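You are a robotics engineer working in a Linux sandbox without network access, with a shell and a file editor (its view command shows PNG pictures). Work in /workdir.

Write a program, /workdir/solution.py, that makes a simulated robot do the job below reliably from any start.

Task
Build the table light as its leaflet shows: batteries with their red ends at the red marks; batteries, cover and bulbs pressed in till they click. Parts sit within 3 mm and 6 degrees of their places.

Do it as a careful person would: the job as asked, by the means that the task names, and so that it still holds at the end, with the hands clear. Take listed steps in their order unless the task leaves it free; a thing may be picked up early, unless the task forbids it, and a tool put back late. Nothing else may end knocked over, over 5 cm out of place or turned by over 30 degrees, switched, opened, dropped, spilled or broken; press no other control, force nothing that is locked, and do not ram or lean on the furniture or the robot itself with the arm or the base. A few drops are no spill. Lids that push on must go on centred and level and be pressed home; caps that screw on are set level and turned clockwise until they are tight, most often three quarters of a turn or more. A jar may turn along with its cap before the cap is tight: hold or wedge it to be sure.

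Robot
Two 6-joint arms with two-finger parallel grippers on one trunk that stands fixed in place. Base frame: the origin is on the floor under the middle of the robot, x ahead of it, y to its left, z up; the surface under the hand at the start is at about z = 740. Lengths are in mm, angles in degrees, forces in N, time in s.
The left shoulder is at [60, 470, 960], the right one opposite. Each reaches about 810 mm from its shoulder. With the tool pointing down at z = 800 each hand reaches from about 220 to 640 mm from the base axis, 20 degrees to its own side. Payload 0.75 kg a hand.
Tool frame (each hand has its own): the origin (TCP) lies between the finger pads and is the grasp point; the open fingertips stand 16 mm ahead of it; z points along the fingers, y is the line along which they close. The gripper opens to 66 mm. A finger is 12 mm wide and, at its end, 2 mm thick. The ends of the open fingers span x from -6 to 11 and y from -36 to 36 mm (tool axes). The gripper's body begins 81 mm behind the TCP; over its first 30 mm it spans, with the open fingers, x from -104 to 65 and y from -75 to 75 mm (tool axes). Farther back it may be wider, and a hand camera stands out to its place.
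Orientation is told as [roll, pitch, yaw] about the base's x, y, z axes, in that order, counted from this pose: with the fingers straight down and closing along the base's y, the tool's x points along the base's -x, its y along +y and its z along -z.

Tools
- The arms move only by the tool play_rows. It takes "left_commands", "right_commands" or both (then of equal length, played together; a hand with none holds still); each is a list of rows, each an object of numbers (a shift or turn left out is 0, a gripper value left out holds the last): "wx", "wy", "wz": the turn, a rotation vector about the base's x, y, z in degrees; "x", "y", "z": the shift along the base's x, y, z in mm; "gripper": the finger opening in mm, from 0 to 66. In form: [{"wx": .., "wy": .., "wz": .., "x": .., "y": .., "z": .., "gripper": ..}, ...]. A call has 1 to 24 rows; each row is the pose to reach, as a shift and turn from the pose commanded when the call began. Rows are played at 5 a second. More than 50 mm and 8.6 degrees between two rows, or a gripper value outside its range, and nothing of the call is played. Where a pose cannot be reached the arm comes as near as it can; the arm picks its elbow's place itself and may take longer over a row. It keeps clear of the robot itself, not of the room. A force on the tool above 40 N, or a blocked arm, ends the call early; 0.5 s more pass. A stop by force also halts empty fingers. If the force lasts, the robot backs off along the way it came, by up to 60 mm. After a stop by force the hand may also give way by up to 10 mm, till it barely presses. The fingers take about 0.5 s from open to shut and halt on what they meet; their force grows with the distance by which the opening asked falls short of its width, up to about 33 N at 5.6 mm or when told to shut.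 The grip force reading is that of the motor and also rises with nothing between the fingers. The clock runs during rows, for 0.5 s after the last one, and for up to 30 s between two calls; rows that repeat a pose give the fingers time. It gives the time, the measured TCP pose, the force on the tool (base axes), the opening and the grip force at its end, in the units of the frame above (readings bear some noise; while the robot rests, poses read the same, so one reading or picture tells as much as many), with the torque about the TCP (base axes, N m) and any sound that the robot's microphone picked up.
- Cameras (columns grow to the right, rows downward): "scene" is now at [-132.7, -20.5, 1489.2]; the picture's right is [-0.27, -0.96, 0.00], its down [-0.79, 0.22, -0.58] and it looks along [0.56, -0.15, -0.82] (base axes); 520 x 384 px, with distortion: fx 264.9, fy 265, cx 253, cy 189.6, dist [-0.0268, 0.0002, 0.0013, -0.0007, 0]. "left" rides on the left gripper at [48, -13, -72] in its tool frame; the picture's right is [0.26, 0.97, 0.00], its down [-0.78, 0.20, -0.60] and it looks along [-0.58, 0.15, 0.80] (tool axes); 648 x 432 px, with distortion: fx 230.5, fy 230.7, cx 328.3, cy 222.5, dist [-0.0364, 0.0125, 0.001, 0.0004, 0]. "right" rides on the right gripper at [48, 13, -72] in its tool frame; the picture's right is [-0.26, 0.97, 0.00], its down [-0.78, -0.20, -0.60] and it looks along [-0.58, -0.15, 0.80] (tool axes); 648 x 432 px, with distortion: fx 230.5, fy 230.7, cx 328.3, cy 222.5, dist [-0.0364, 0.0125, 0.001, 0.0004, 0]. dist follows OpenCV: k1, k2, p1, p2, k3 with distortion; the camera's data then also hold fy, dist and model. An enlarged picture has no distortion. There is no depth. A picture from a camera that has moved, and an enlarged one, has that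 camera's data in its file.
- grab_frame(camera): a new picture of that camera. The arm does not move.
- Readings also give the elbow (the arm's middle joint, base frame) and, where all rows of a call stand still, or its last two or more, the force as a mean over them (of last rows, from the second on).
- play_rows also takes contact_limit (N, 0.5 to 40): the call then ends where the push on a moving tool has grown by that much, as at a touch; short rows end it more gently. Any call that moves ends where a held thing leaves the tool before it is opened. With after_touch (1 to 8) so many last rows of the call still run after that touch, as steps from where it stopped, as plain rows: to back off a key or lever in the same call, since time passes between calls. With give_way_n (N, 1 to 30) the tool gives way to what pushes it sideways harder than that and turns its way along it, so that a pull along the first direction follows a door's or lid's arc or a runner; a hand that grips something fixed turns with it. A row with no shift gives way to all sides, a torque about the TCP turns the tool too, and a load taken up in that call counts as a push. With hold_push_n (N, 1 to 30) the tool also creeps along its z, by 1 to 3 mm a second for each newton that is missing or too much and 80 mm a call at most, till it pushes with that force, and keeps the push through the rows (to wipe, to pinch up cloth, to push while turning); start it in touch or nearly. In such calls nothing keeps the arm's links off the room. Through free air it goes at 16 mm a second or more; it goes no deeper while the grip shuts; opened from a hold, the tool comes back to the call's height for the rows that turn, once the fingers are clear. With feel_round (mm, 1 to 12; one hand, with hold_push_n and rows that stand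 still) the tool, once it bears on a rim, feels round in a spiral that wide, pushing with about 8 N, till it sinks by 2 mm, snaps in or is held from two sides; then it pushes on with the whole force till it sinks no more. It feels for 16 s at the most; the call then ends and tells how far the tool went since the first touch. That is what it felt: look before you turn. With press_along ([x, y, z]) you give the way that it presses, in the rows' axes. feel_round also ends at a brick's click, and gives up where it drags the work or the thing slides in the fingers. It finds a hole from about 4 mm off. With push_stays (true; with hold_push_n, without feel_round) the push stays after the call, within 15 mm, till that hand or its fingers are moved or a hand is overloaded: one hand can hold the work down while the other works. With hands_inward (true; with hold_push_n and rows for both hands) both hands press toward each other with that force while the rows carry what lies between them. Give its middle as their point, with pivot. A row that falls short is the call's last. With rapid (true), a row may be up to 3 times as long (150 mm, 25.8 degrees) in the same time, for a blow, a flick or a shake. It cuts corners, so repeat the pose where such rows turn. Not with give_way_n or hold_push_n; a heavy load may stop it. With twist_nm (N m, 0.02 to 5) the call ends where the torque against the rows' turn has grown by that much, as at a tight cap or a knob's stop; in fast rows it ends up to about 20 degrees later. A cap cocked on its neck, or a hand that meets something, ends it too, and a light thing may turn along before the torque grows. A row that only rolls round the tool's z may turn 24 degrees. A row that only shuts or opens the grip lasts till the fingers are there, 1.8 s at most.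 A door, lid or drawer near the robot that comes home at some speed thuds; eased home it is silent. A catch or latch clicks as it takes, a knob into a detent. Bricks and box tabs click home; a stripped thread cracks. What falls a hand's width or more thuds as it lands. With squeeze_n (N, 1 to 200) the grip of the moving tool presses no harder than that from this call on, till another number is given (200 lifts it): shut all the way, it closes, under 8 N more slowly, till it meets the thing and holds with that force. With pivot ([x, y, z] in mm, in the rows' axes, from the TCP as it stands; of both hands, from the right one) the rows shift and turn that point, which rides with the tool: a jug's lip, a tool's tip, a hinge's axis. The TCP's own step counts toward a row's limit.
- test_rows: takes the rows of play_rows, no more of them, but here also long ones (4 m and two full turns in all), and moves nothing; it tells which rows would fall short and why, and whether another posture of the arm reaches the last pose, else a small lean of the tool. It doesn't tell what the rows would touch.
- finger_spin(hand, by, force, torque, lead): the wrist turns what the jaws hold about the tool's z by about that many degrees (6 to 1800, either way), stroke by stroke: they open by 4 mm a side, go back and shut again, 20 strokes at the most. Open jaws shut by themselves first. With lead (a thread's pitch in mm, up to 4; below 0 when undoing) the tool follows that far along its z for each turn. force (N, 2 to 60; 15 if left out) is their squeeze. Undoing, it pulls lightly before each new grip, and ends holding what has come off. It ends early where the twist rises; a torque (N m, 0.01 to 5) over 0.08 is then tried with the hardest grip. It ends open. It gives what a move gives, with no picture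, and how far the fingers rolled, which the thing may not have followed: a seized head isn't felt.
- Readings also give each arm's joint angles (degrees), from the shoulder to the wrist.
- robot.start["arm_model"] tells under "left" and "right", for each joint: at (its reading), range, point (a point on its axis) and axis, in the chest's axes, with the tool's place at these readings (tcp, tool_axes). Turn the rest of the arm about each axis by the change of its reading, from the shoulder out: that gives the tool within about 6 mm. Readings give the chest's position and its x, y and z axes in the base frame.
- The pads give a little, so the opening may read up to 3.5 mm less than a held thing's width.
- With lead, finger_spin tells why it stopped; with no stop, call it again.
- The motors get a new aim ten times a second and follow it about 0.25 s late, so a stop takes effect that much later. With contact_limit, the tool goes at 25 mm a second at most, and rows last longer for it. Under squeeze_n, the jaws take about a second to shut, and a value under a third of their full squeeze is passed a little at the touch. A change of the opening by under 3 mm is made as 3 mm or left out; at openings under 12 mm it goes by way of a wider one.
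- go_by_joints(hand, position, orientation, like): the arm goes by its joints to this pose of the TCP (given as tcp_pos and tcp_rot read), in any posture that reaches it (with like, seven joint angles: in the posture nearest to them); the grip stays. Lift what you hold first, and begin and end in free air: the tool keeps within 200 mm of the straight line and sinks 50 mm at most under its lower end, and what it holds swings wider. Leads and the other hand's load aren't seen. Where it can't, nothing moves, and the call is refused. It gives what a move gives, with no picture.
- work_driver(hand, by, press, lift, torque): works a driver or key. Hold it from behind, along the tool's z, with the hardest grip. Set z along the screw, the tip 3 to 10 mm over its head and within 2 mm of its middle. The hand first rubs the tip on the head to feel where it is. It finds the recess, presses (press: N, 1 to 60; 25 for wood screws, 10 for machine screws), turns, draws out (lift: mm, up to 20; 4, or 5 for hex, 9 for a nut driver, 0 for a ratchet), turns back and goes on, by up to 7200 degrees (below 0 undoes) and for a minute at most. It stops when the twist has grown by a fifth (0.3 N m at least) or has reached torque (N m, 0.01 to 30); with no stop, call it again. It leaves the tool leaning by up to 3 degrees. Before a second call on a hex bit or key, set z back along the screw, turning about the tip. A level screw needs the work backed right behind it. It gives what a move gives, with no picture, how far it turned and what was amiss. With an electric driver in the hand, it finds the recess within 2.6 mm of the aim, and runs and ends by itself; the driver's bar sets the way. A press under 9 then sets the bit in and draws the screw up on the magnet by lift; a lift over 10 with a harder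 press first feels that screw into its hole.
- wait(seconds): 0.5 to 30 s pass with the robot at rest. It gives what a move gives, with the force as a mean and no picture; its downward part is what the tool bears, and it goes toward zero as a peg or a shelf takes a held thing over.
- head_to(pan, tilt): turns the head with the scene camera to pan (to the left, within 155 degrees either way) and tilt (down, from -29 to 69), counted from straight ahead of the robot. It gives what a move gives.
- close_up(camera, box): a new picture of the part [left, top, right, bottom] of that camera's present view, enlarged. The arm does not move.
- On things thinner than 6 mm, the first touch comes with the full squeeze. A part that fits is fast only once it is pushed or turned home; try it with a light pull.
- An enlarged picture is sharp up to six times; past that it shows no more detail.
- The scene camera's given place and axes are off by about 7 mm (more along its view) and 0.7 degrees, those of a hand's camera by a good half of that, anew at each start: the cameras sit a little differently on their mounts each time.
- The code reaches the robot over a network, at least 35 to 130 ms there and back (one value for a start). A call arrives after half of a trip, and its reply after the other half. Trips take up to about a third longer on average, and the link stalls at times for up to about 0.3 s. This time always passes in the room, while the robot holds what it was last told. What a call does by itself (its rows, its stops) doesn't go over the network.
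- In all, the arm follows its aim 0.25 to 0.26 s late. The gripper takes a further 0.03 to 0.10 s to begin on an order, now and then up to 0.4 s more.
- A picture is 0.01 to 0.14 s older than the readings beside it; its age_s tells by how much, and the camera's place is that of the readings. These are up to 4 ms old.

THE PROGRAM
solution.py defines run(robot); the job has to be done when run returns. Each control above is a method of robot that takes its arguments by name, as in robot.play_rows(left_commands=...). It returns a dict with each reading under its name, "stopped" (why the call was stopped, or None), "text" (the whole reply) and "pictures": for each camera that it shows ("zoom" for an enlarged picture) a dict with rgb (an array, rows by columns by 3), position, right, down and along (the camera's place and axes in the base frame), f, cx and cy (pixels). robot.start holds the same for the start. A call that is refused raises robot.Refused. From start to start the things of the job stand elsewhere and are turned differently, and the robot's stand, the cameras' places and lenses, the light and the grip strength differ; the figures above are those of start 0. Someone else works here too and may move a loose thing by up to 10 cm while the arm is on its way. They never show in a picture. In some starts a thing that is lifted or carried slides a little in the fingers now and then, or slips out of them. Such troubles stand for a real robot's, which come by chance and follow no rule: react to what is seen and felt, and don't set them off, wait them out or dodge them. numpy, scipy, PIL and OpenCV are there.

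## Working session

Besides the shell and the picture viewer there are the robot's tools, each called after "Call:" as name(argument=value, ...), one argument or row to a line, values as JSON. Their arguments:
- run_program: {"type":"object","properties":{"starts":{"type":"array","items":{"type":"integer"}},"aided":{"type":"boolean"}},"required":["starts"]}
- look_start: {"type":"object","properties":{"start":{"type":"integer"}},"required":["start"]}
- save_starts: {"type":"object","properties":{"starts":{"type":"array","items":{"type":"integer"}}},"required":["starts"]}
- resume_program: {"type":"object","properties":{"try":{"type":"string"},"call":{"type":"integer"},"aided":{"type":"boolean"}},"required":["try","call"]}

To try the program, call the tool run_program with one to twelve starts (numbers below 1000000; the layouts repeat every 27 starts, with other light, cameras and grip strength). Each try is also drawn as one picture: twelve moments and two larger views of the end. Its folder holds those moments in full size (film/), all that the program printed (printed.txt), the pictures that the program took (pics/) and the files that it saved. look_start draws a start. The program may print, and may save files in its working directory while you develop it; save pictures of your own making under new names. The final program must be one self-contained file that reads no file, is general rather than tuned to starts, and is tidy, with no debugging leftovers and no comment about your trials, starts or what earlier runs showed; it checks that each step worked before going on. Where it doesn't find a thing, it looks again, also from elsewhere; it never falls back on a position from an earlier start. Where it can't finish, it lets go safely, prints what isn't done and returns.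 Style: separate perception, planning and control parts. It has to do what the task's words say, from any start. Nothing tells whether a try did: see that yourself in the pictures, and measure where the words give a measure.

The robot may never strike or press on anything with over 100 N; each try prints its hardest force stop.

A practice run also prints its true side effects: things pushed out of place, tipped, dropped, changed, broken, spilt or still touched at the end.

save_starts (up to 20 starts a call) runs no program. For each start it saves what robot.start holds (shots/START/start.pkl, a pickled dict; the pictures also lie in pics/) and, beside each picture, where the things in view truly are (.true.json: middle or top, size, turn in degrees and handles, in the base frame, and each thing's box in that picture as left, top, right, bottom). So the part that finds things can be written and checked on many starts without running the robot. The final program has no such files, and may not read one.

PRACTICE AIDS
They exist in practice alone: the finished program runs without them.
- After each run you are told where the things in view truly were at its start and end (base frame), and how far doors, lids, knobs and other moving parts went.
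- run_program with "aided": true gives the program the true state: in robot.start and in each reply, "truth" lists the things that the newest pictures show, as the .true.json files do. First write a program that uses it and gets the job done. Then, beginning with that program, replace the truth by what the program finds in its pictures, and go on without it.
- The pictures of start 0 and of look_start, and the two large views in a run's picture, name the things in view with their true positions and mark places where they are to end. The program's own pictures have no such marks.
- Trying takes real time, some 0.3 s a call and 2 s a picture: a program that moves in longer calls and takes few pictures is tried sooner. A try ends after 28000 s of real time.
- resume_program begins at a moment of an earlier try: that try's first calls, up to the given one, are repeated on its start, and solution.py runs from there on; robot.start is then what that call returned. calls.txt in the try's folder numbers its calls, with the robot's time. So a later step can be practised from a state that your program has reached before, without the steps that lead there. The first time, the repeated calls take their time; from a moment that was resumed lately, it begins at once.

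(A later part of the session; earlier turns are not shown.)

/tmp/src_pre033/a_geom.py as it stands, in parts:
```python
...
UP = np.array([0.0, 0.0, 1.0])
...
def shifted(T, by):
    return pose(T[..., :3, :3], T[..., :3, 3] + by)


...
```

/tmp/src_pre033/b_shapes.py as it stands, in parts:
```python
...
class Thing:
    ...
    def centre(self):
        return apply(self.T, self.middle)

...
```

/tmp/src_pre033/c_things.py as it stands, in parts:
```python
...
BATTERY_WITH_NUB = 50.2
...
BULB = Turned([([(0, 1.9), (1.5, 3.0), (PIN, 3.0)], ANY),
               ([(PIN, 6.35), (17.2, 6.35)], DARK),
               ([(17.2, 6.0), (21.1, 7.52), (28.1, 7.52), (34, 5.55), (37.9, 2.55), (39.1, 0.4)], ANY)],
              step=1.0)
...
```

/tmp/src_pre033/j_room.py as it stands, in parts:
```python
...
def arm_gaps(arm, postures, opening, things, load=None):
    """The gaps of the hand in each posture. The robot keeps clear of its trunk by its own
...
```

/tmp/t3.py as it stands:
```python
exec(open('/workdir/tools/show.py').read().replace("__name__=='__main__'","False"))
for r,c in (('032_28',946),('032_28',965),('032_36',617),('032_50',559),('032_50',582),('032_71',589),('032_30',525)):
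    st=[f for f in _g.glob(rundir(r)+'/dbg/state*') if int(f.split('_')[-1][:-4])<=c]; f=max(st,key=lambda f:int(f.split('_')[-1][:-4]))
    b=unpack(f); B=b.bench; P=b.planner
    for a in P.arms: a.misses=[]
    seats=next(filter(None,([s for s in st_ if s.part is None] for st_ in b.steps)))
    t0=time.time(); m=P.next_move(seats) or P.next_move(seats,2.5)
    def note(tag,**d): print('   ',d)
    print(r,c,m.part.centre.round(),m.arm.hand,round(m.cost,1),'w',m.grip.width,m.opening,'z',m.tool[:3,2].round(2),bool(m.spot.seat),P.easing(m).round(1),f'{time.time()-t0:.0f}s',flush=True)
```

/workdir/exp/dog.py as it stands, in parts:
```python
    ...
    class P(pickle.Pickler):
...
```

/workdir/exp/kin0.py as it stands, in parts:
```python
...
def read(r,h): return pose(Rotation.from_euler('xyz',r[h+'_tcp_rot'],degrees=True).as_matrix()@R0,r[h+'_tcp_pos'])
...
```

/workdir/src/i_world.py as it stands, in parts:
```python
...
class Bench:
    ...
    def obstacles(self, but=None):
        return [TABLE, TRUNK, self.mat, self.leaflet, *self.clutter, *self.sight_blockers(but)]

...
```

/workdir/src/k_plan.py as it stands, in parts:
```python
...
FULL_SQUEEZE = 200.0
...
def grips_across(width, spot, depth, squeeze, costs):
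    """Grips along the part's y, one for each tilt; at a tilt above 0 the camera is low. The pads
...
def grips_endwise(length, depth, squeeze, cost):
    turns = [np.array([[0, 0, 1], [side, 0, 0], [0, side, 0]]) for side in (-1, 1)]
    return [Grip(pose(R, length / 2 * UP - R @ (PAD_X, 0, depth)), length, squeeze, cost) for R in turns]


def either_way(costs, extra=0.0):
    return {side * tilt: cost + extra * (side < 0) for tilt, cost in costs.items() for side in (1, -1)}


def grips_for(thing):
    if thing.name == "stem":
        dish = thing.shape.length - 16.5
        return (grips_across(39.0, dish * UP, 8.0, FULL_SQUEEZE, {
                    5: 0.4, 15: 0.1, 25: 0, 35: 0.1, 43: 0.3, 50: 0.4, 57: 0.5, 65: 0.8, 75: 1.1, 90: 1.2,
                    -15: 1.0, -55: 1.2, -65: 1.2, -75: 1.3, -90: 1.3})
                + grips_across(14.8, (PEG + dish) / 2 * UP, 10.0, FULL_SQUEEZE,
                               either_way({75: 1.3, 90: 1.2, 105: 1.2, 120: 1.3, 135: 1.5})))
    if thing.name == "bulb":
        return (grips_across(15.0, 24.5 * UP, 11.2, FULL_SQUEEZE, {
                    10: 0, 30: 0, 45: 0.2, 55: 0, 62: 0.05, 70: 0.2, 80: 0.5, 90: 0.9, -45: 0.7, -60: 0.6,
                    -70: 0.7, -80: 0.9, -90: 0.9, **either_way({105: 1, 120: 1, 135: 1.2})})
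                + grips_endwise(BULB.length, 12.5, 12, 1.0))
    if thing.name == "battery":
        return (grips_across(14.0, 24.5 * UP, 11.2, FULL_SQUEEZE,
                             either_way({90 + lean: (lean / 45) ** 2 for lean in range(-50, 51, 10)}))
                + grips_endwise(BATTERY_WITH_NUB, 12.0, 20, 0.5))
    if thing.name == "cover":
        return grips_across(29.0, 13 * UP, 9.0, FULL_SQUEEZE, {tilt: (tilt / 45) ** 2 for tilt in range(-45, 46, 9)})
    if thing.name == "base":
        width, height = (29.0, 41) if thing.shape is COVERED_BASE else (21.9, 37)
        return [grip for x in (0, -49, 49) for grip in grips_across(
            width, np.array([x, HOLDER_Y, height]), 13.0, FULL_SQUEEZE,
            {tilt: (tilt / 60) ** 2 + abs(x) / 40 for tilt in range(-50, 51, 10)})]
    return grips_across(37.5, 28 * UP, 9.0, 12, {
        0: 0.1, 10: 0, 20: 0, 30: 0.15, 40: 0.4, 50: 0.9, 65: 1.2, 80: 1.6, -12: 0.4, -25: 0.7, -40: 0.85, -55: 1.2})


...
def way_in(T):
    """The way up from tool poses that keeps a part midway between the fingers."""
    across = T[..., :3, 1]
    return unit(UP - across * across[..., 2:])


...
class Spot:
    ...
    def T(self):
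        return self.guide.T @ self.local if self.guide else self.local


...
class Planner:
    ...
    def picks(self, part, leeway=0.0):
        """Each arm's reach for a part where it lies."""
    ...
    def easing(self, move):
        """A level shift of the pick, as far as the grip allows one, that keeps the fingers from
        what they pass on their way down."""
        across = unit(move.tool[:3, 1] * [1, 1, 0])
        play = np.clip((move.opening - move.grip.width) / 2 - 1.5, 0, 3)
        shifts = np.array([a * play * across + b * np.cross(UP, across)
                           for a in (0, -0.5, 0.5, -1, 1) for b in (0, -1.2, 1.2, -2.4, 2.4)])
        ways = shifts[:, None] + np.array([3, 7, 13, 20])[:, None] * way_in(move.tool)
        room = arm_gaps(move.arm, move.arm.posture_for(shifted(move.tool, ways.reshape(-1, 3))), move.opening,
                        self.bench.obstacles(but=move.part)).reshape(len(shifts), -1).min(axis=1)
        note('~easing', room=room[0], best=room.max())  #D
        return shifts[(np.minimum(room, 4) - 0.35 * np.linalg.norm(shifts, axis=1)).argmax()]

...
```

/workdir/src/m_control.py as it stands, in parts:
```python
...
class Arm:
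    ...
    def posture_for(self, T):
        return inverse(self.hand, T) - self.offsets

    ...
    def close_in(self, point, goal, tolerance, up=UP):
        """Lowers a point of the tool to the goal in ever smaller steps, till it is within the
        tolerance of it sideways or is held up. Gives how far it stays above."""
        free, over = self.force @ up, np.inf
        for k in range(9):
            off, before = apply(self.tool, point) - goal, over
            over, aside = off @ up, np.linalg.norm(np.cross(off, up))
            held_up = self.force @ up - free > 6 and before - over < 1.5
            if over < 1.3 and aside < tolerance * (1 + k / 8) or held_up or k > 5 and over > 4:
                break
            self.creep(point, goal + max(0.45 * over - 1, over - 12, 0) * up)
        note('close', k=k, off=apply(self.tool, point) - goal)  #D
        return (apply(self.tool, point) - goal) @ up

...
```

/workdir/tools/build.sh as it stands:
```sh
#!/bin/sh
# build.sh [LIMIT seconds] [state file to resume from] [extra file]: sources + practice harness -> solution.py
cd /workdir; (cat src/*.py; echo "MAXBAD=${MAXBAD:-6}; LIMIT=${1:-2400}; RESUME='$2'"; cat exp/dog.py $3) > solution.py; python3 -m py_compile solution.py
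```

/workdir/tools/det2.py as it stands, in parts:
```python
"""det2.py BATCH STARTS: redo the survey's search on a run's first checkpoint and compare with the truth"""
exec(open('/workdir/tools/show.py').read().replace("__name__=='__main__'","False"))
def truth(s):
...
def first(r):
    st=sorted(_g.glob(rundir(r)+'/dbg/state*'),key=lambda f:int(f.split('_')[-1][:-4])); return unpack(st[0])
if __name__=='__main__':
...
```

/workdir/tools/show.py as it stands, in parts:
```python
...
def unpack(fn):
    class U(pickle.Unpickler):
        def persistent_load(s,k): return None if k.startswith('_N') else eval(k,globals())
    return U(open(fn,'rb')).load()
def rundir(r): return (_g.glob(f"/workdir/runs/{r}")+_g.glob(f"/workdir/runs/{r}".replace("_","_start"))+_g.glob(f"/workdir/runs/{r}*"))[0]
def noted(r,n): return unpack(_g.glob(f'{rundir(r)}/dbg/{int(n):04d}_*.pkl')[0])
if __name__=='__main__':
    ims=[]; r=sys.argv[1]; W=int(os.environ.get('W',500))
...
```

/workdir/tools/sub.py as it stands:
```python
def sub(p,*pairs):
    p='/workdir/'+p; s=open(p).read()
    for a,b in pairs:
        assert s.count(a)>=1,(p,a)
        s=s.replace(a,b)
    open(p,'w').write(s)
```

```bash
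cd /workdir; cat > /tmp/e.py <<'E'
exec(open('/workdir/tools/sub.py').read())
sub('src/k_plan.py',
("""                + grips_endwise(BULB.length, 12.5, 12, 1.0))""","""                + grips_across(13.4, 12.0 * UP, 11.6, 15, either_way({70: 1.6, 90: 1.5, 110: 1.6}))
                + grips_endwise(BULB.length, 12.5, 12, 1.0))"""),
("""                + grips_endwise(BATTERY_WITH_NUB, 12.0, 20, 0.5))""","""                + [grip for z in (9.0, 40.0) for grip in grips_across(14.0, z * UP, 11.2, FULL_SQUEEZE, either_way({90: 1.2}))]
                + grips_endwise(BATTERY_WITH_NUB, 12.0, 20, 0.5))"""),
("for a in (0, -0.5, 0.5, -1, 1) for b in (0, -1.2, 1.2, -2.4, 2.4)])","for a in np.linspace(-1, 1, 5) for b in np.linspace(-3.6, 3.6, 7)])"))
sub('src/m_control.py',("held_up = self.force @ up - free > 6 and before - over < 1.5","held_up = self.force @ up - free > (6 if k > 1 else 11) and before - over < 1.5"))
E
python3 /tmp/e.py; sed -i 's/,(.032_30.,525)//; s/m=P.next_move(seats) or P.next_move(seats,2.5)/m=P.next_move(seats); print("LEEWAY" if not m else "",end=""); m=m or P.next_move(seats,2.5)/' /tmp/t3.py; timeout 500 python3 /tmp/t3.py; ls /tmp/bench*.pkl
```

```text
    {'room': np.float64(-2.0241800109379113), 'best': np.float64(3.352876865015446)}
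032_28 946 [358.  90. 756.] right 6.6 w 39.1 45.1 z [ 0.18  0.32 -0.93] False [-0.4 -2.4  0. ] 4s
    {'room': np.float64(-3.189139594118757), 'best': np.float64(3.568154817266617)}
032_28 965 [363.  96. 755.] left 8.6 w 39.1 42.1 z [ 0.14  0.33 -0.94] False [-0.5 -3.6  0. ] 5s
    {'room': np.float64(-1.5360729885212834), 'best': np.float64(2.055530308437267)}
032_36 617 [341. 144. 755.] left 7.8 w 13.4 19.4 z [-0.3   0.43 -0.85] False [-1.6 -1.  -0. ] 4s
    {'room': np.float64(0.7447629916372875), 'best': np.float64(4.578812948643417)}
032_50 559 [483.  92. 755.] left 4.6 w 13.4 25.4 z [-0.12 -0.16 -0.98] True [ 0.5 -1.9  0. ] 4s
    {'room': np.float64(0.7447629916582912), 'best': np.float64(4.578812948716177)}
032_50 582 [482.  90. 755.] left 4.6 w 13.4 25.4 z [-0.12 -0.17 -0.98] True [ 0.5 -1.9  0. ] 4s
    {'room': np.float64(4.602900906114314), 'best': np.float64(4.602900906114314)}
032_71 589 [580.  78. 747.] left 5.5 w 39.1 51.1 z [ 0.38 -0.33 -0.86] False [ 0. -0.  0.] 3s
/tmp/bench0.pkl
/tmp/bench1.pkl
/tmp/bench10.pkl
/tmp/bench11.pkl
/tmp/bench13.pkl
/tmp/bench2.pkl
/tmp/bench3.pkl
/tmp/bench4.pkl
/tmp/bench5.pkl
/tmp/bench6.pkl
/tmp/bench7.pkl
/tmp/bench8.pkl
/tmp/bench9.pkl
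```

```bash
cd /workdir; cat > /tmp/t4.py <<'E'
exec(open('/workdir/tools/show.py').read().replace("__name__=='__main__'","False"))
for r,c,at in (('032_36',617,(341,144)),('032_50',559,(428,72)),('032_50',582,(428,72))):
    st=[f for f in _g.glob(rundir(r)+'/dbg/state*') if int(f.split('_')[-1][:-4])<=c]; f=max(st,key=lambda f:int(f.split('_')[-1][:-4]))
    b=unpack(f); B=b.bench; P=b.planner
    for a in P.arms: a.misses=[]
    p=min(B.loose,key=lambda p:np.linalg.norm(p.centre[:2]-at)); G=grips_for(p); pk=P.picks(p)[0]; th=B.obstacles(but=p); a=P.arms[0]
    print(r,p.centre.round(1),p.T[:3,2].round(2),'tray',B.tray.berth,B.tray.care)
    for g in np.argsort(pk.costs)[:4]:
        if not np.isfinite(pk.costs[g]): continue
        hs=np.array([0,1.5,3,4.5,7,10,12.6,16,20]); T=shifted(pk.tools[g],hs[:,None]*way_in(pk.tools[g]))
        room=arm_gaps(a,a.posture_for(T),pk.openings[g],th)
        print('  g',g,G[g].width,pk.openings[g],round(pk.costs[g],1),pk.tools[g][:3,1].round(2),room.min(axis=1).round(1),[th[i].name[:3] for i in room.argmin(axis=1)])
E
timeout 500 python3 /tmp/t4.py; sed -n '/^class Thing/,$p' src/b_shapes.py; grep -n "def skin" -A16 src/b_shapes.py; grep -n "def distance" -A10 src/b_shapes.py
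```

```text
032_36 [341.1 144.  755.3] [-0.95  0.31  0.09] tray -1.0 0.4
  g 23 13.4 19.4 2.0 [-0.32 -0.88 -0.34] [0.1 0.6 1.1 1.6 2.4 3.4 4.9 7.2 9.9] ['tra', 'tra', 'tra', 'tra', 'tra', 'tra', 'tra', 'tra', 'tra']
  g 21 13.4 16.4 2.9 [-0.32 -0.88 -0.34] [ 0.   0.5  1.4  1.9  2.9  4.1  5.4  7.  10.3] ['tra', 'tra', 'tra', 'tra', 'tra', 'tra', 'tra', 'tra', 'tra']
  g 22 13.4 16.4 3.0 [0.32 0.88 0.34] [ 0.   0.5  1.4  1.9  2.9  4.1  5.4  7.  10.3] ['tra', 'tra', 'tra', 'tra', 'tra', 'tra', 'tra', 'tra', 'tra']
032_50 [428.   72.2 747.6] [-0.81  0.58  0.12] tray -1.0 0.4
  g 20 13.4 19.4 1.8 [ 0.56  0.81 -0.17] [ 1.   1.5  2.7  3.5  4.8  6.5  8.2 10.2 13. ] ['tab', 'tra', 'tra', 'tra', 'tra', 'tra', 'tra', 'tra', 'tra']
032_50 [427.5  73.  747.3] [-0.81  0.59  0.07] tray -1.0 0.4
  g 20 13.4 16.4 3.2 [ 0.57  0.8  -0.17] [ 0.3  1.2  2.4  2.4  3.4  5.8  7.5  9.5 11.7] ['tra', 'tra', 'tra', 'tra', 'tra', 'tra', 'tra', 'tra', 'tra']
class Thing:
    """A shape at a pose T. Berth is the room that has to stay round it; care, how much it
    matters to leave more; credit, how surely it is there; refusals, how often it would not click
    in seats of each rank."""

    def __init__(self, name, shape, T, berth=None, care=None):
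        self.name, self.shape, self.T = name, shape, T
        usual = CAUTION.get(name, (0.6, 0.5))
        self.berth, self.care = (usual[0] if berth is None else berth), (usual[1] if care is None else care)
        corners = np.vstack([solid.corners for solid in shape.solids])
        self.middle = (corners.min(axis=0) + corners.max(axis=0)) / 2
        self.reach = np.linalg.norm(corners - self.middle, axis=1).max()
        self.corners, self.credit, self.refusals = corners, 1.0, Counter()

    @property
    def centre(self):
        return apply(self.T, self.middle)

    @property
    def top(self):
        return np.r_[self.centre[:2], apply(self.T, self.corners)[:, 2].max()]

    def distance(self, points):
        return self.shape.distance(apply(inv(self.T), points))
33:    def skin(self, step):
34-        """Points on the body's surface, about step apart, among them its corners."""
35-        rows = [self.corners]
36-        for a, b, c in self.corners[ConvexHull(self.corners).simplices]:
37-            n = int(max(np.linalg.norm(b - a), np.linalg.norm(c - a), np.linalg.norm(c - b)) / step * 2) + 1
38-            i, j = np.triu_indices(n + 1)
39-            rows.append(a + (b - a) * i[:, None] / n + (c - a) * (1 - j[:, None] / n))
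40-        points = np.vstack(rows)
41-        sides = (np.abs(points @ self.planes[:, :3].T + self.planes[:, 3]) < 0.01).sum(axis=1)
42-        points = points[np.argsort(-sides, kind="stable")]
43-        tree, free, kept = cKDTree(points), np.ones(len(points), bool), []
44-        for i in range(len(points)):
45-            if free[i] or i < len(self.corners):
46-                kept.append(i)
47-                free[tree.query_ball_point(points[i], 0.8 * step)] = False
48-        return points[kept]
49-
142:    def distance(self, points):
143-        return np.min([outside_by(np.maximum(bounds[:, 0] - points, points - bounds[:, 1]))
144-                       for bounds in self.bounds], axis=0)
145-
146-    def edges(self, eye):
147-        rows = np.vstack([NO_EDGES] + [box_silhouette(box[:3], eye, *box[3:]) for box in self.boxes])
148-        return np.vstack([own_edges(rows, eye, self.solids, [box[3] for box in self.boxes]),
149-                          own_edges(self.marks, eye, self.solids, [])])
150-
151-
152-class Turned:
--
164:    def distance(self, points):
165-        r, z = np.hypot(points[:, 0], points[:, 1]), points[:, 2]
166-        return np.min([outside_by(np.c_[r - max(radius for _, radius in profile),
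167-                                        np.maximum(profile[0][0] - z, z - profile[-1][0])])
168-                       for profile, _ in self.pieces], axis=0)
169-
170-    def edges(self, eye):
171-        off, rows = max(np.hypot(eye[0], eye[1]), 1e-6), []
172-        for profile, tint in self.pieces:
173-            outline = [(profile[0][0], 0.0), *profile, (profile[-1][0], 0.0)]
174-            normals = [unit([z1 - z0, r0 - r1]) for (z0, r0), (z1, r1) in zip(outline, outline[1:])]
--
225:    def distance(self, points):
226-        return self.shape.distance(apply(inv(self.T), points))
```

```bash
cd /workdir; sed -i "s/note('~easing', room=room\[0\], best=room.max())/note('~easing', room=room[17], best=room.max())/" src/k_plan.py; tools/ps.sh 1 9 4 6 2>&1 | cut -c1-330; MAXBAD=12 tools/build.sh 4800 && cp solution.py /tmp/sol_033.py && rm -rf /tmp/src_033 && cp -r src /tmp/src_033
```

```text
1: [365. -33. 170.] c2 >steL5.4 >bulL5.7e bulR5.6 >bulL6.1e 102s
9: [ 369.  -22. -141.] c2 bulL3.1 bulR5.2 80s
4: [551. -28.  94.] c27 drag r [330. -22.  94.] c2 >bulL5.8e 104s
6: [ 356.   32. -162.] c2 >steL4.6 bulL3.9 >bulL6.7 102s
```

Call:
run_program(
  starts=[77,63,55,74,69,85,33,39,52,37,38,46],
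  aided=true,
)

```text
start 77: the program ran to its end; ended at 1295 s after 996 calls; force stops 0; side effects: none; picture: runs/033_start77/film.png
truly, at the start (base frame, mm): table light base middle [466.0, -57.0, 761.0], turned -9.0 degrees; short stem middle [506.0, 304.0, 778.0], turned -93.0 degrees; red shade middle [655.0, -290.0, 768.0], turned 100.0 degrees; medium stem middle [455.0, 246.0, 789.0], turned 90.0 degrees; yellow shade middle [551.0, -409.0, 768.0], turned -68.0 degrees; tall stem middle [342.0, 313.0, 798.0], turned -127.0 degrees; green shade middle [621.0, -401.0, 768.0], turned -31.0 degrees; medium stem middle [620.0, 91.0, 788.0], turned 95.0 degrees; purple shade middle [396.0, -328.0, 768.0], turned 32.0 degrees; short stem middle [673.0, 303.0, 778.0], turned 20.0 degrees; blue shade middle [327.0, -398.0, 764.0], turned 159.0 degrees; push-in bulb middle [478.0, 90.0, 755.0], turned 177.0 degrees; push-in bulb middle [502.0, 250.0, 755.0], turned -134.0 degrees; push-in bulb middle [560.0, 220.0, 755.0], turned -162.0 degrees; push-in bulb middle [423.0, 69.0, 747.0], turned -102.0 degrees; push-in bulb middle [575.0, 277.0, 755.0], turned -153.0 degrees
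truly, at the end (base frame, mm): table light base middle [445.0, -30.0, 761.0], turned -10.0 degrees; short stem middle [548.0, -20.0, 782.0], turned -33.0 degrees; red shade middle [352.0, 15.0, 817.0], turned 79.0 degrees; medium stem middle [401.0, 6.0, 792.0], turned -148.0 degrees; yellow shade middle [401.0, 6.0, 837.0], turned -130.0 degrees; tall stem middle [450.0, -2.0, 802.0], turned -16.0 degrees; green shade middle [450.0, -2.0, 857.0], turned -41.0 degrees; medium stem middle [499.0, -11.0, 792.0], turned 86.0 degrees; purple shade middle [500.0, -11.0, 837.0], turned -89.0 degrees; short stem middle [352.0, 15.0, 782.0], turned -80.0 degrees; blue shade middle [548.0, -21.0, 817.0], turned 68.0 degrees; push-in bulb middle [352.0, 15.0, 824.0], turned 164.0 degrees; push-in bulb middle [499.0, -11.0, 844.0], turned 45.0 degrees; push-in bulb middle [450.0, -2.0, 864.0], turned 59.0 degrees; push-in bulb middle [401.0, 6.0, 844.0], turned 150.0 degrees; push-in bulb middle [548.0, -20.0, 824.0], turned 87.0 degrees
bulb: no click here, so it is tried elsewhere
bulb: no click here, so it is tried elsewhere
bulb: no click here, so it is tried elsewhere
bulb: it does not go in
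bulb: no click here, so it is tried elsewhere
The light is built.

start 63: the program ran to its end; ended at 1296 s after 981 calls; force stops 0; side effects: none; picture: runs/033_start63/film.png
truly, at the start (base frame, mm): table light base middle [372.0, -23.0, 761.0], turned -141.0 degrees; short stem middle [241.0, 259.0, 778.0], turned -58.0 degrees; red shade middle [351.0, -395.0, 768.0], turned -34.0 degrees; medium stem middle [225.0, 361.0, 780.0], turned -26.0 degrees; yellow shade middle [228.0, -427.0, 764.0], turned 82.0 degrees; tall stem middle [400.0, 295.0, 798.0], turned -71.0 degrees; green shade middle [450.0, -276.0, 768.0], turned -172.0 degrees; medium stem middle [484.0, 219.0, 788.0], turned -3.0 degrees; purple shade middle [553.0, -182.0, 768.0], turned 65.0 degrees; short stem middle [227.0, 156.0, 770.0], turned 84.0 degrees; blue shade middle [441.0, -390.0, 768.0], turned 80.0 degrees; push-in bulb middle [456.0, 426.0, 747.0], turned -54.0 degrees; push-in bulb middle [344.0, 145.0, 755.0], turned 47.0 degrees; push-in bulb middle [504.0, 157.0, 755.0], turned 139.0 degrees; push-in bulb middle [480.0, 406.0, 747.0], turned -53.0 degrees; push-in bulb middle [582.0, 112.0, 747.0], turned 124.0 degrees
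truly, at the end (base frame, mm): table light base middle [372.0, -23.0, 761.0], turned -141.0 degrees; short stem middle [467.0, 20.0, 782.0], turned 31.0 degrees; red shade middle [467.0, 20.0, 817.0], turned -105.0 degrees; medium stem middle [429.0, -12.0, 792.0], turned 30.0 degrees; yellow shade middle [429.0, -13.0, 837.0], turned -78.0 degrees; tall stem middle [390.0, -44.0, 802.0], turned -42.0 degrees; green shade middle [391.0, -44.0, 857.0], turned 96.0 degrees; medium stem middle [351.0, -76.0, 792.0], turned 17.0 degrees; purple shade middle [351.0, -77.0, 837.0], turned 75.0 degrees; blue shade middle [314.0, -108.0, 817.0], turned -11.0 degrees; push-in bulb middle [313.0, -108.0, 824.0], turned 34.0 degrees; push-in bulb middle [429.0, -12.0, 844.0], turned 108.0 degrees; push-in bulb middle [390.0, -44.0, 864.0], turned 73.0 degrees; push-in bulb middle [351.0, -76.0, 844.0], turned -147.0 degrees; push-in bulb middle [467.0, 20.0, 824.0], turned 55.0 degrees; battery middle [333.0, -20.0, 780.0], turned -141.0 degrees
bulb: no click here, so it is tried elsewhere
bulb: no click here, so it is tried elsewhere
bulb: no click here, so it is tried elsewhere
bulb: no click here, so it is tried elsewhere
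bulb: it does not go in
red shade: not found where it was
The light is built.

start 55: the program ran to its end; ended at 1247 s after 930 calls; force stops 0; side effects: none; picture: runs/033_start55/film.png
truly, at the start (base frame, mm): table light base middle [369.0, -32.0, 761.0], turned 170.0 degrees; short stem middle [234.0, 139.0, 758.0], turned 85.0 degrees; red shade middle [228.0, -379.0, 764.0], turned 170.0 degrees; medium stem middle [553.0, 124.0, 788.0], turned 159.0 degrees; yellow shade middle [402.0, -321.0, 768.0], turned -98.0 degrees; tall stem middle [290.0, 282.0, 799.0], turned 90.0 degrees; green shade middle [577.0, -215.0, 765.0], turned 61.0 degrees; medium stem middle [223.0, 316.0, 780.0], turned 175.0 degrees; purple shade middle [219.0, -277.0, 764.0], turned 59.0 degrees; short stem middle [481.0, 192.0, 778.0], turned 17.0 degrees; blue shade middle [406.0, -395.0, 768.0], turned -90.0 degrees; push-in bulb middle [336.0, 327.0, 755.0], turned 92.0 degrees; push-in bulb middle [454.0, 65.0, 747.0], turned -68.0 degrees; push-in bulb middle [246.0, 65.0, 747.0], turned 174.0 degrees; push-in bulb middle [361.0, 94.0, 755.0], turned -122.0 degrees; push-in bulb middle [496.0, 355.0, 747.0], turned 17.0 degrees
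truly, at the end (base frame, mm): table light base middle [368.0, -32.0, 761.0], turned 170.0 degrees; short stem middle [461.0, -76.0, 782.0], turned 13.0 degrees; red shade middle [461.0, -76.0, 817.0], turned 120.0 degrees; medium stem middle [412.0, -68.0, 792.0], turned 159.0 degrees; yellow shade middle [412.0, -69.0, 837.0], turned -16.0 degrees; tall stem middle [363.0, -59.0, 802.0], turned -153.0 degrees; green shade middle [363.0, -60.0, 857.0], turned 19.0 degrees; medium stem middle [314.0, -51.0, 792.0], turned -36.0 degrees; purple shade middle [314.0, -51.0, 837.0], turned -142.0 degrees; short stem middle [264.0, -42.0, 782.0], turned -3.0 degrees; blue shade middle [264.0, -43.0, 817.0], turned -1.0 degrees; push-in bulb middle [264.0, -42.0, 824.0], turned 44.0 degrees; push-in bulb middle [412.0, -68.0, 844.0], turned -80.0 degrees; push-in bulb middle [363.0, -59.0, 864.0], turned -109.0 degrees; push-in bulb middle [314.0, -51.0, 844.0], turned 144.0 degrees; battery middle [344.0, 0.0, 781.0], turned 171.0 degrees
cover: no click here, so it is tried elsewhere
bulb: no click here, so it is tried elsewhere
bulb: no click here, so it is tried elsewhere
bulb: no click here, so it is tried elsewhere
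bulb: no click here, so it is tried elsewhere
The light is built.

start 74: the program ran to its end; ended at 1172 s after 893 calls; force stops 0; side effects: none; picture: runs/033_start74/film.png
truly, at the start (base frame, mm): table light base middle [463.0, 25.0, 761.0], turned -157.0 degrees; short stem middle [299.0, 323.0, 778.0], turned 61.0 degrees; red shade middle [284.0, -185.0, 765.0], turned -92.0 degrees; medium stem middle [398.0, 173.0, 780.0], turned 74.0 degrees; yellow shade middle [436.0, -141.0, 768.0], turned -58.0 degrees; tall stem middle [530.0, 324.0, 798.0], turned -7.0 degrees; green shade middle [565.0, -124.0, 768.0], turned 46.0 degrees; medium stem middle [460.0, 318.0, 788.0], turned 83.0 degrees; purple shade middle [467.0, -347.0, 768.0], turned -84.0 degrees; short stem middle [530.0, 429.0, 778.0], turned 85.0 degrees; blue shade middle [375.0, -111.0, 764.0], turned 179.0 degrees; push-in bulb middle [264.0, 430.0, 747.0], turned -167.0 degrees; push-in bulb middle [531.0, 274.0, 755.0], turned -166.0 degrees; push-in bulb middle [522.0, 224.0, 755.0], turned -162.0 degrees; push-in bulb middle [444.0, 426.0, 755.0], turned -45.0 degrees; battery middle [597.0, 141.0, 747.0], turned 153.0 degrees
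truly, at the end (base frame, mm): table light base middle [462.0, 25.0, 761.0], turned -157.0 degrees; short stem middle [381.0, -41.0, 782.0], turned 111.0 degrees; red shade middle [566.0, 38.0, 817.0], turned -61.0 degrees; medium stem middle [427.0, -21.0, 792.0], turned -151.0 degrees; yellow shade middle [520.0, 19.0, 837.0], turned -139.0 degrees; tall stem middle [473.0, -1.0, 802.0], turned 84.0 degrees; green shade middle [473.0, -2.0, 857.0], turned 46.0 degrees; purple shade middle [427.0, -20.0, 837.0], turned 36.0 degrees; short stem middle [565.0, 38.0, 782.0], turned 156.0 degrees; blue shade middle [381.0, -42.0, 817.0], turned 109.0 degrees; push-in bulb middle [519.0, 19.0, 844.0], turned -73.0 degrees; push-in bulb middle [473.0, -1.0, 864.0], turned 175.0 degrees; push-in bulb middle [427.0, -21.0, 844.0], turned -155.0 degrees; push-in bulb middle [381.0, -41.0, 824.0], turned -170.0 degrees; battery middle [477.0, 61.0, 780.0], turned -157.0 degrees; battery middle [425.0, 38.0, 781.0], turned -158.0 degrees
bulb: no click here, so it is tried elsewhere
bulb: no click here, so it is tried elsewhere
bulb: no click here, so it is tried elsewhere
bulb: no click here, so it is tried elsewhere
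bulb: no click here, so it is tried elsewhere
bulb: no click here, so it is tried elsewhere
bulb: not found where it was
The light is built.

start 69: the program ran to its end; ended at 1341 s after 1048 calls; force stops 0; side effects: none; picture: runs/033_start69/film.png
truly, at the start (base frame, mm): table light base middle [411.0, 30.0, 761.0], turned 160.0 degrees; short stem middle [453.0, 244.0, 778.0], turned 83.0 degrees; red shade middle [456.0, -344.0, 768.0], turned 17.0 degrees; medium stem middle [309.0, 214.0, 788.0], turned -74.0 degrees; yellow shade middle [301.0, -149.0, 768.0], turned -163.0 degrees; tall stem middle [600.0, 350.0, 798.0], turned 94.0 degrees; green shade middle [461.0, -269.0, 768.0], turned 90.0 degrees; medium stem middle [514.0, 357.0, 788.0], turned -131.0 degrees; purple shade middle [268.0, -276.0, 764.0], turned 146.0 degrees; short stem middle [424.0, 181.0, 778.0], turned -7.0 degrees; blue shade middle [312.0, -385.0, 765.0], turned 125.0 degrees; push-in bulb middle [589.0, 196.0, 755.0], turned -127.0 degrees; push-in bulb middle [614.0, 306.0, 755.0], turned 54.0 degrees; push-in bulb middle [534.0, 237.0, 755.0], turned 87.0 degrees; push-in bulb middle [637.0, 161.0, 747.0], turned -17.0 degrees; battery middle [561.0, 352.0, 760.0], turned -87.0 degrees
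truly, at the end (base frame, mm): table light base middle [422.0, -32.0, 761.0], turned -177.0 degrees; short stem middle [324.0, -66.0, 782.0], turned -26.0 degrees; red shade middle [523.0, -54.0, 817.0], turned 113.0 degrees; medium stem middle [474.0, -58.0, 792.0], turned -168.0 degrees; yellow shade middle [474.0, -59.0, 837.0], turned 83.0 degrees; tall stem middle [424.0, -61.0, 802.0], turned 42.0 degrees; green shade middle [423.0, -61.0, 857.0], turned -124.0 degrees; purple shade middle [374.0, -64.0, 837.0], turned -29.0 degrees; short stem middle [524.0, -55.0, 782.0], turned -109.0 degrees; blue shade middle [324.0, -66.0, 817.0], turned -134.0 degrees; push-in bulb middle [374.0, -63.0, 844.0], turned 144.0 degrees; push-in bulb middle [424.0, -61.0, 864.0], turned 102.0 degrees; push-in bulb middle [474.0, -58.0, 844.0], turned 90.0 degrees; push-in bulb middle [324.0, -66.0, 824.0], turned -161.0 degrees; battery middle [449.0, -4.0, 780.0], turned -176.0 degrees; battery middle [392.0, -7.0, 781.0], turned -177.0 degrees
battery: out of reach where it is
cover: no click here, so it is tried elsewhere
the left arm stopped: stopped in row 1 (left hand): the held thing left the tool; the commanded pose is now the measured one
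bulb: no click here, so it is tried elsewhere
bulb: no click here, so it is tried elsewhere
bulb: no click here, so it is tried elsewhere
The light is built.

start 85: the program ran to its end; ended at 1552 s after 1130 calls; force stops 0; side effects: none; picture: runs/033_start85/film.png
truly, at the start (base frame, mm): table light base middle [543.0, -33.0, 761.0], turned 94.0 degrees; short stem middle [303.0, 257.0, 779.0], turned 86.0 degrees; red shade middle [400.0, -403.0, 768.0], turned -147.0 degrees; medium stem middle [223.0, 309.0, 780.0], turned 89.0 degrees; yellow shade middle [519.0, -313.0, 768.0], turned -25.0 degrees; tall stem middle [420.0, 159.0, 798.0], turned 88.0 degrees; green shade middle [335.0, -424.0, 768.0], turned -60.0 degrees; medium stem middle [250.0, 195.0, 788.0], turned -122.0 degrees; purple shade middle [223.0, -244.0, 765.0], turned -175.0 degrees; short stem middle [222.0, 137.0, 770.0], turned -90.0 degrees; blue shade middle [351.0, -287.0, 768.0], turned -140.0 degrees; push-in bulb middle [518.0, 146.0, 755.0], turned -99.0 degrees; push-in bulb middle [425.0, 335.0, 755.0], turned 136.0 degrees; push-in bulb middle [560.0, 153.0, 755.0], turned 46.0 degrees; push-in bulb middle [484.0, 245.0, 755.0], turned -85.0 degrees; push-in bulb middle [399.0, 212.0, 755.0], turned 101.0 degrees
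truly, at the end (base frame, mm): table light base middle [341.0, -28.0, 761.0], turned 86.0 degrees; short stem middle [320.0, 73.0, 782.0], turned -93.0 degrees; red shade middle [306.0, -126.0, 817.0], turned 58.0 degrees; medium stem middle [309.0, -76.0, 792.0], turned 150.0 degrees; yellow shade middle [309.0, -77.0, 837.0], turned 64.0 degrees; tall stem middle [313.0, -27.0, 802.0], turned 118.0 degrees; green shade middle [312.0, -27.0, 857.0], turned -90.0 degrees; medium stem middle [316.0, 24.0, 792.0], turned -61.0 degrees; purple shade middle [317.0, 24.0, 837.0], turned 91.0 degrees; short stem middle [306.0, -126.0, 782.0], turned 51.0 degrees; blue shade middle [320.0, 73.0, 817.0], turned 22.0 degrees; push-in bulb middle [320.0, 73.0, 824.0], turned 51.0 degrees; push-in bulb middle [316.0, 24.0, 844.0], turned 92.0 degrees; push-in bulb middle [313.0, -27.0, 864.0], turned 149.0 degrees; push-in bulb middle [309.0, -76.0, 844.0], turned -167.0 degrees; push-in bulb middle [306.0, -126.0, 824.0], turned 178.0 degrees
battery: not found where it was
cover: no click here, so it is tried elsewhere
bulb: no click here, so it is tried elsewhere
bulb: no click here, so it is tried elsewhere
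bulb: no click here, so it is tried elsewhere
bulb: no click here, so it is tried elsewhere
the left arm stopped: stopped in row 8 (left hand): the held thing left the tool; the commanded pose is now the measured one
The light is built.

start 33: the program ran to its end; ended at 1299 s after 962 calls; force stops 0; side effects: none; picture: runs/033_start33/film.png
truly, at the start (base frame, mm): table light base middle [357.0, 32.0, 761.0], turned -162.0 degrees; short stem middle [290.0, 310.0, 779.0], turned 90.0 degrees; red shade middle [429.0, -297.0, 768.0], turned -139.0 degrees; medium stem middle [615.0, 358.0, 754.0], turned -52.0 degrees; yellow shade middle [524.0, -295.0, 768.0], turned 31.0 degrees; tall stem middle [222.0, 289.0, 790.0], turned -69.0 degrees; green shade middle [246.0, -321.0, 768.0], turned -127.0 degrees; medium stem middle [388.0, 335.0, 788.0], turned 120.0 degrees; purple shade middle [442.0, -151.0, 768.0], turned 77.0 degrees; short stem middle [445.0, 197.0, 778.0], turned -106.0 degrees; blue shade middle [502.0, -175.0, 768.0], turned -100.0 degrees; push-in bulb middle [522.0, 213.0, 755.0], turned 77.0 degrees; push-in bulb middle [493.0, 309.0, 755.0], turned 90.0 degrees; push-in bulb middle [243.0, 177.0, 751.0], turned -109.0 degrees; push-in bulb middle [537.0, 316.0, 755.0], turned 179.0 degrees; push-in bulb middle [596.0, 213.0, 747.0], turned -16.0 degrees
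truly, at the end (base frame, mm): table light base middle [356.0, 31.0, 761.0], turned -163.0 degrees; red shade middle [461.0, 34.0, 817.0], turned -39.0 degrees; medium stem middle [412.0, 19.0, 792.0], turned -112.0 degrees; yellow shade middle [412.0, 19.0, 837.0], turned 101.0 degrees; green shade middle [364.0, 4.0, 857.0], turned 94.0 degrees; medium stem middle [317.0, -11.0, 792.0], turned 42.0 degrees; purple shade middle [316.0, -12.0, 837.0], turned 117.0 degrees; short stem middle [460.0, 33.0, 782.0], turned 173.0 degrees; blue shade middle [268.0, -26.0, 817.0], turned -69.0 degrees; push-in bulb middle [269.0, -26.0, 824.0], turned 18.0 degrees; push-in bulb middle [412.0, 19.0, 844.0], turned 52.0 degrees; push-in bulb middle [364.0, 4.0, 864.0], turned 126.0 degrees; push-in bulb middle [317.0, -11.0, 844.0], turned 128.0 degrees; push-in bulb middle [460.0, 33.0, 824.0], turned 1.0 degrees; battery middle [376.0, 65.0, 780.0], turned -163.0 degrees; battery cover middle [348.0, 56.0, 781.0], turned 17.0 degrees
bulb: not found where it was
bulb: no click here, so it is tried elsewhere
bulb: no click here, so it is tried elsewhere
bulb: no click here, so it is tried elsewhere
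bulb: no click here, so it is tried elsewhere
bulb: no click here, so it is tried elsewhere
The light is built.

start 39: the program ran to its end; ended at 999 s after 741 calls; force stops 0; side effects: none; picture: runs/033_start39/film.png
truly, at the start (base frame, mm): table light base middle [502.0, 26.0, 761.0], turned -21.0 degrees; short stem middle [542.0, 252.0, 778.0], turned -67.0 degrees; red shade middle [286.0, -242.0, 765.0], turned 122.0 degrees; medium stem middle [464.0, 425.0, 788.0], turned -81.0 degrees; yellow shade middle [533.0, -329.0, 768.0], turned -173.0 degrees; tall stem middle [529.0, 432.0, 798.0], turned -94.0 degrees; green shade middle [441.0, -246.0, 768.0], turned 123.0 degrees; medium stem middle [297.0, 171.0, 780.0], turned -62.0 degrees; purple shade middle [356.0, -261.0, 768.0], turned -9.0 degrees; short stem middle [439.0, 285.0, 778.0], turned 105.0 degrees; blue shade middle [439.0, -154.0, 768.0], turned 43.0 degrees; push-in bulb middle [299.0, 393.0, 755.0], turned -17.0 degrees; push-in bulb middle [596.0, 366.0, 755.0], turned -101.0 degrees; push-in bulb middle [570.0, 167.0, 747.0], turned -85.0 degrees; push-in bulb middle [531.0, 327.0, 755.0], turned 141.0 degrees; push-in bulb middle [516.0, 382.0, 755.0], turned -164.0 degrees
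truly, at the end (base frame, mm): table light base middle [410.0, 18.0, 761.0], turned -35.0 degrees; red shade middle [344.0, 98.0, 817.0], turned -47.0 degrees; medium stem middle [386.0, 70.0, 792.0], turned -137.0 degrees; yellow shade middle [386.0, 69.0, 837.0], turned 86.0 degrees; tall stem middle [427.0, 41.0, 802.0], turned 146.0 degrees; green shade middle [426.0, 41.0, 857.0], turned 3.0 degrees; medium stem middle [467.0, 13.0, 792.0], turned 58.0 degrees; purple shade middle [467.0, 13.0, 837.0], turned -78.0 degrees; blue shade middle [509.0, -15.0, 817.0], turned -178.0 degrees; push-in bulb middle [509.0, -15.0, 824.0], turned 74.0 degrees; push-in bulb middle [386.0, 70.0, 844.0], turned -176.0 degrees; push-in bulb middle [427.0, 41.0, 864.0], turned -57.0 degrees; push-in bulb middle [467.0, 13.0, 844.0], turned 78.0 degrees; push-in bulb middle [344.0, 98.0, 824.0], turned 175.0 degrees; battery cover middle [395.0, -4.0, 781.0], turned 146.0 degrees; red tiffin tin middle [329.0, 602.0, 763.0], turned -90.0 degrees
bulb: no click here, so it is tried elsewhere
bulb: no click here, so it is tried elsewhere
The light is built.

start 52: the program ran to its end; ended at 1206 s after 858 calls; force stops 0; side effects: none; picture: runs/033_start52/film.png
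truly, at the start (base frame, mm): table light base middle [404.0, -116.0, 761.0], turned -21.0 degrees; short stem middle [502.0, 152.0, 778.0], turned -130.0 degrees; red shade middle [411.0, -367.0, 768.0], turned 40.0 degrees; medium stem middle [221.0, 151.0, 780.0], turned -163.0 degrees; yellow shade middle [563.0, -277.0, 768.0], turned -158.0 degrees; tall stem middle [222.0, 298.0, 790.0], turned 107.0 degrees; green shade middle [456.0, -479.0, 768.0], turned 159.0 degrees; medium stem middle [442.0, 159.0, 765.0], turned -93.0 degrees; purple shade middle [389.0, -296.0, 768.0], turned -174.0 degrees; short stem middle [358.0, 22.0, 758.0], turned -46.0 degrees; blue shade middle [240.0, -352.0, 764.0], turned 4.0 degrees; push-in bulb middle [417.0, 257.0, 755.0], turned -96.0 degrees; push-in bulb middle [571.0, 145.0, 755.0], turned -165.0 degrees; push-in bulb middle [259.0, 220.0, 755.0], turned 8.0 degrees; push-in bulb middle [249.0, 93.0, 755.0], turned 142.0 degrees; push-in bulb middle [311.0, 274.0, 755.0], turned -117.0 degrees
truly, at the end (base frame, mm): table light base middle [402.0, -112.0, 761.0], turned -23.0 degrees; short stem middle [321.0, -48.0, 782.0], turned -158.0 degrees; red shade middle [322.0, -48.0, 817.0], turned -121.0 degrees; yellow shade middle [367.0, -68.0, 837.0], turned 141.0 degrees; tall stem middle [413.0, -87.0, 802.0], turned -141.0 degrees; green shade middle [414.0, -87.0, 857.0], turned 29.0 degrees; medium stem middle [459.0, -106.0, 792.0], turned 173.0 degrees; purple shade middle [459.0, -106.0, 837.0], turned 26.0 degrees; short stem middle [506.0, -125.0, 782.0], turned 131.0 degrees; blue shade middle [506.0, -124.0, 817.0], turned -46.0 degrees; push-in bulb middle [321.0, -48.0, 824.0], turned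 -171.0 degrees; push-in bulb middle [459.0, -106.0, 844.0], turned -60.0 degrees; push-in bulb middle [413.0, -87.0, 864.0], turned 93.0 degrees; push-in bulb middle [367.0, -68.0, 844.0], turned 121.0 degrees; push-in bulb middle [506.0, -125.0, 824.0], turned -70.0 degrees; battery middle [366.0, -126.0, 780.0], turned -22.0 degrees
bulb: no click here, so it is tried elsewhere
bulb: no click here, so it is tried elsewhere
bulb: no click here, so it is tried elsewhere
The light is built.

start 37: the program ran to its end; ended at 1685 s after 1179 calls; force stops 0; side effects: none; picture: runs/033_start37/film.png
truly, at the start (base frame, mm): table light base middle [434.0, -117.0, 761.0], turned -1.0 degrees; short stem middle [413.0, 155.0, 778.0], turned 22.0 degrees; red shade middle [241.0, -264.0, 764.0], turned -30.0 degrees; medium stem middle [355.0, 196.0, 789.0], turned 90.0 degrees; yellow shade middle [340.0, -368.0, 768.0], turned -84.0 degrees; tall stem middle [486.0, 268.0, 798.0], turned -167.0 degrees; green shade middle [250.0, -468.0, 768.0], turned -20.0 degrees; medium stem middle [323.0, 23.0, 780.0], turned -26.0 degrees; purple shade middle [436.0, -448.0, 768.0], turned 167.0 degrees; short stem middle [238.0, 202.0, 778.0], turned 176.0 degrees; blue shade middle [338.0, -507.0, 768.0], turned -90.0 degrees; push-in bulb middle [407.0, 90.0, 755.0], turned 47.0 degrees; push-in bulb middle [567.0, 238.0, 755.0], turned -70.0 degrees; push-in bulb middle [198.0, 119.0, 747.0], turned -144.0 degrees; push-in bulb middle [463.0, 106.0, 755.0], turned 0.0 degrees; battery middle [568.0, 89.0, 755.0], turned -53.0 degrees
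truly, at the end (base frame, mm): table light base middle [358.0, -66.0, 761.0], turned -4.0 degrees; short stem middle [377.0, -41.0, 794.0], turned 150.0 degrees; red shade middle [241.0, -264.0, 764.0], turned -30.0 degrees; medium stem middle [311.0, -34.0, 792.0], turned 90.0 degrees; yellow shade middle [340.0, -368.0, 768.0], turned -84.0 degrees; tall stem middle [360.0, -38.0, 802.0], turned -67.0 degrees; green shade middle [250.0, -468.0, 768.0], turned -20.0 degrees; medium stem middle [411.0, -41.0, 792.0], turned 42.0 degrees; purple shade middle [436.0, -448.0, 768.0], turned 167.0 degrees; short stem middle [261.0, -30.0, 782.0], turned -154.0 degrees; blue shade middle [338.0, -507.0, 768.0], turned -90.0 degrees; push-in bulb middle [399.0, -136.0, 747.0], turned 139.0 degrees; push-in bulb middle [311.0, -34.0, 844.0], turned -53.0 degrees; push-in bulb middle [360.0, -38.0, 864.0], turned 78.0 degrees; push-in bulb middle [411.0, -41.0, 844.0], turned 42.0 degrees; push-in bulb middle [464.0, 105.0, 755.0], turned 25.0 degrees
bulb: no click here, so it is tried elsewhere
stem: not found where it was
stem: not found where it was
stem: not found where it was
bulb: no click here, so it is tried elsewhere
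the left arm stopped: stopped in row 7 (left hand): the held thing left the tool; the commanded pose is now the measured one
A stem has left its place.
stem: not found where it was
the grip missed
no way is found to bring a stem to its place
no way is found to bring a stem to its place
no way is found to bring a stem to its place
Stopped: too many attempts
Not done: stem, bulb, bulb, red shade, yellow shade, green shade, purple shade, blue shade

start 38: the program ran to its end; ended at 1342 s after 1008 calls; force stops 0; side effects: none; picture: runs/033_start38/film.png
truly, at the start (base frame, mm): table light base middle [500.0, 19.0, 761.0], turned 32.0 degrees; short stem middle [285.0, 306.0, 758.0], turned 98.0 degrees; red shade middle [331.0, -246.0, 768.0], turned -26.0 degrees; medium stem middle [453.0, 317.0, 788.0], turned 3.0 degrees; yellow shade middle [604.0, -160.0, 768.0], turned 46.0 degrees; tall stem middle [288.0, 376.0, 798.0], turned -35.0 degrees; green shade middle [319.0, -328.0, 768.0], turned -125.0 degrees; medium stem middle [340.0, 238.0, 789.0], turned 90.0 degrees; purple shade middle [315.0, -165.0, 768.0], turned -143.0 degrees; short stem middle [405.0, 191.0, 778.0], turned 73.0 degrees; blue shade middle [418.0, -335.0, 768.0], turned -12.0 degrees; push-in bulb middle [460.0, 468.0, 747.0], turned -76.0 degrees; push-in bulb middle [304.0, 123.0, 747.0], turned -90.0 degrees; push-in bulb middle [613.0, 393.0, 755.0], turned 40.0 degrees; push-in bulb middle [302.0, 427.0, 755.0], turned -112.0 degrees; push-in bulb middle [549.0, 309.0, 755.0], turned -53.0 degrees
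truly, at the end (base frame, mm): table light base middle [413.0, 7.0, 761.0], turned 5.0 degrees; short stem middle [510.0, 44.0, 782.0], turned -46.0 degrees; red shade middle [312.0, 26.0, 817.0], turned 54.0 degrees; medium stem middle [361.0, 30.0, 792.0], turned 135.0 degrees; yellow shade middle [361.0, 30.0, 837.0], turned 26.0 degrees; tall stem middle [411.0, 35.0, 802.0], turned 95.0 degrees; green shade middle [410.0, 35.0, 857.0], turned 125.0 degrees; medium stem middle [461.0, 40.0, 792.0], turned 159.0 degrees; purple shade middle [462.0, 40.0, 837.0], turned 77.0 degrees; short stem middle [311.0, 26.0, 782.0], turned 92.0 degrees; blue shade middle [510.0, 44.0, 817.0], turned -114.0 degrees; push-in bulb middle [311.0, 26.0, 824.0], turned -151.0 degrees; push-in bulb middle [361.0, 30.0, 844.0], turned -58.0 degrees; push-in bulb middle [411.0, 35.0, 864.0], turned 39.0 degrees; push-in bulb middle [461.0, 40.0, 844.0], turned 97.0 degrees; push-in bulb middle [510.0, 44.0, 824.0], turned 70.0 degrees
bulb: no click here, so it is tried elsewhere
bulb: no click here, so it is tried elsewhere
bulb: no click here, so it is tried elsewhere
bulb: no click here, so it is tried elsewhere
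bulb: no click here, so it is tried elsewhere
bulb: no click here, so it is tried elsewhere
bulb: no click here, so it is tried elsewhere
The light is built.

start 46: the program ran to its end; ended at 1165 s after 882 calls; force stops 0; side effects: none; picture: runs/033_start46/film.png
truly, at the start (base frame, mm): table light base middle [434.0, 23.0, 761.0], turned 90.0 degrees; short stem middle [566.0, 156.0, 754.0], turned -68.0 degrees; red shade middle [624.0, -246.0, 768.0], turned 46.0 degrees; medium stem middle [684.0, 329.0, 780.0], turned 35.0 degrees; yellow shade middle [634.0, -107.0, 764.0], turned 83.0 degrees; tall stem middle [325.0, 328.0, 790.0], turned 168.0 degrees; green shade middle [456.0, -353.0, 768.0], turned 17.0 degrees; medium stem middle [352.0, 233.0, 788.0], turned -79.0 degrees; purple shade middle [322.0, -339.0, 765.0], turned 107.0 degrees; short stem middle [490.0, 337.0, 778.0], turned -17.0 degrees; blue shade middle [451.0, -235.0, 768.0], turned -85.0 degrees; push-in bulb middle [510.0, 460.0, 747.0], turned -23.0 degrees; push-in bulb middle [667.0, 264.0, 755.0], turned 113.0 degrees; push-in bulb middle [614.0, 394.0, 755.0], turned 42.0 degrees; push-in bulb middle [497.0, 158.0, 747.0], turned -177.0 degrees; push-in bulb middle [614.0, 319.0, 755.0], turned 52.0 degrees
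truly, at the end (base frame, mm): table light base middle [391.0, 21.0, 761.0], turned 92.0 degrees; red shade middle [367.0, -80.0, 817.0], turned 116.0 degrees; medium stem middle [364.0, -30.0, 792.0], turned -35.0 degrees; yellow shade middle [364.0, -30.0, 837.0], turned 133.0 degrees; tall stem middle [362.0, 20.0, 802.0], turned -3.0 degrees; green shade middle [362.0, 19.0, 857.0], turned -12.0 degrees; medium stem middle [361.0, 70.0, 792.0], turned 111.0 degrees; purple shade middle [361.0, 70.0, 837.0], turned 17.0 degrees; short stem middle [366.0, -80.0, 782.0], turned -165.0 degrees; blue shade middle [359.0, 119.0, 817.0], turned -135.0 degrees; push-in bulb middle [366.0, -80.0, 824.0], turned -7.0 degrees; push-in bulb middle [364.0, -30.0, 844.0], turned 164.0 degrees; push-in bulb middle [362.0, 20.0, 864.0], turned -179.0 degrees; push-in bulb middle [361.0, 70.0, 844.0], turned -111.0 degrees; push-in bulb middle [359.0, 119.0, 824.0], turned 97.0 degrees; battery cover middle [418.0, 21.0, 781.0], turned 92.0 degrees
bulb: no click here, so it is tried elsewhere
bulb: no click here, so it is tried elsewhere
bulb: no click here, so it is tried elsewhere
The light is built.
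```

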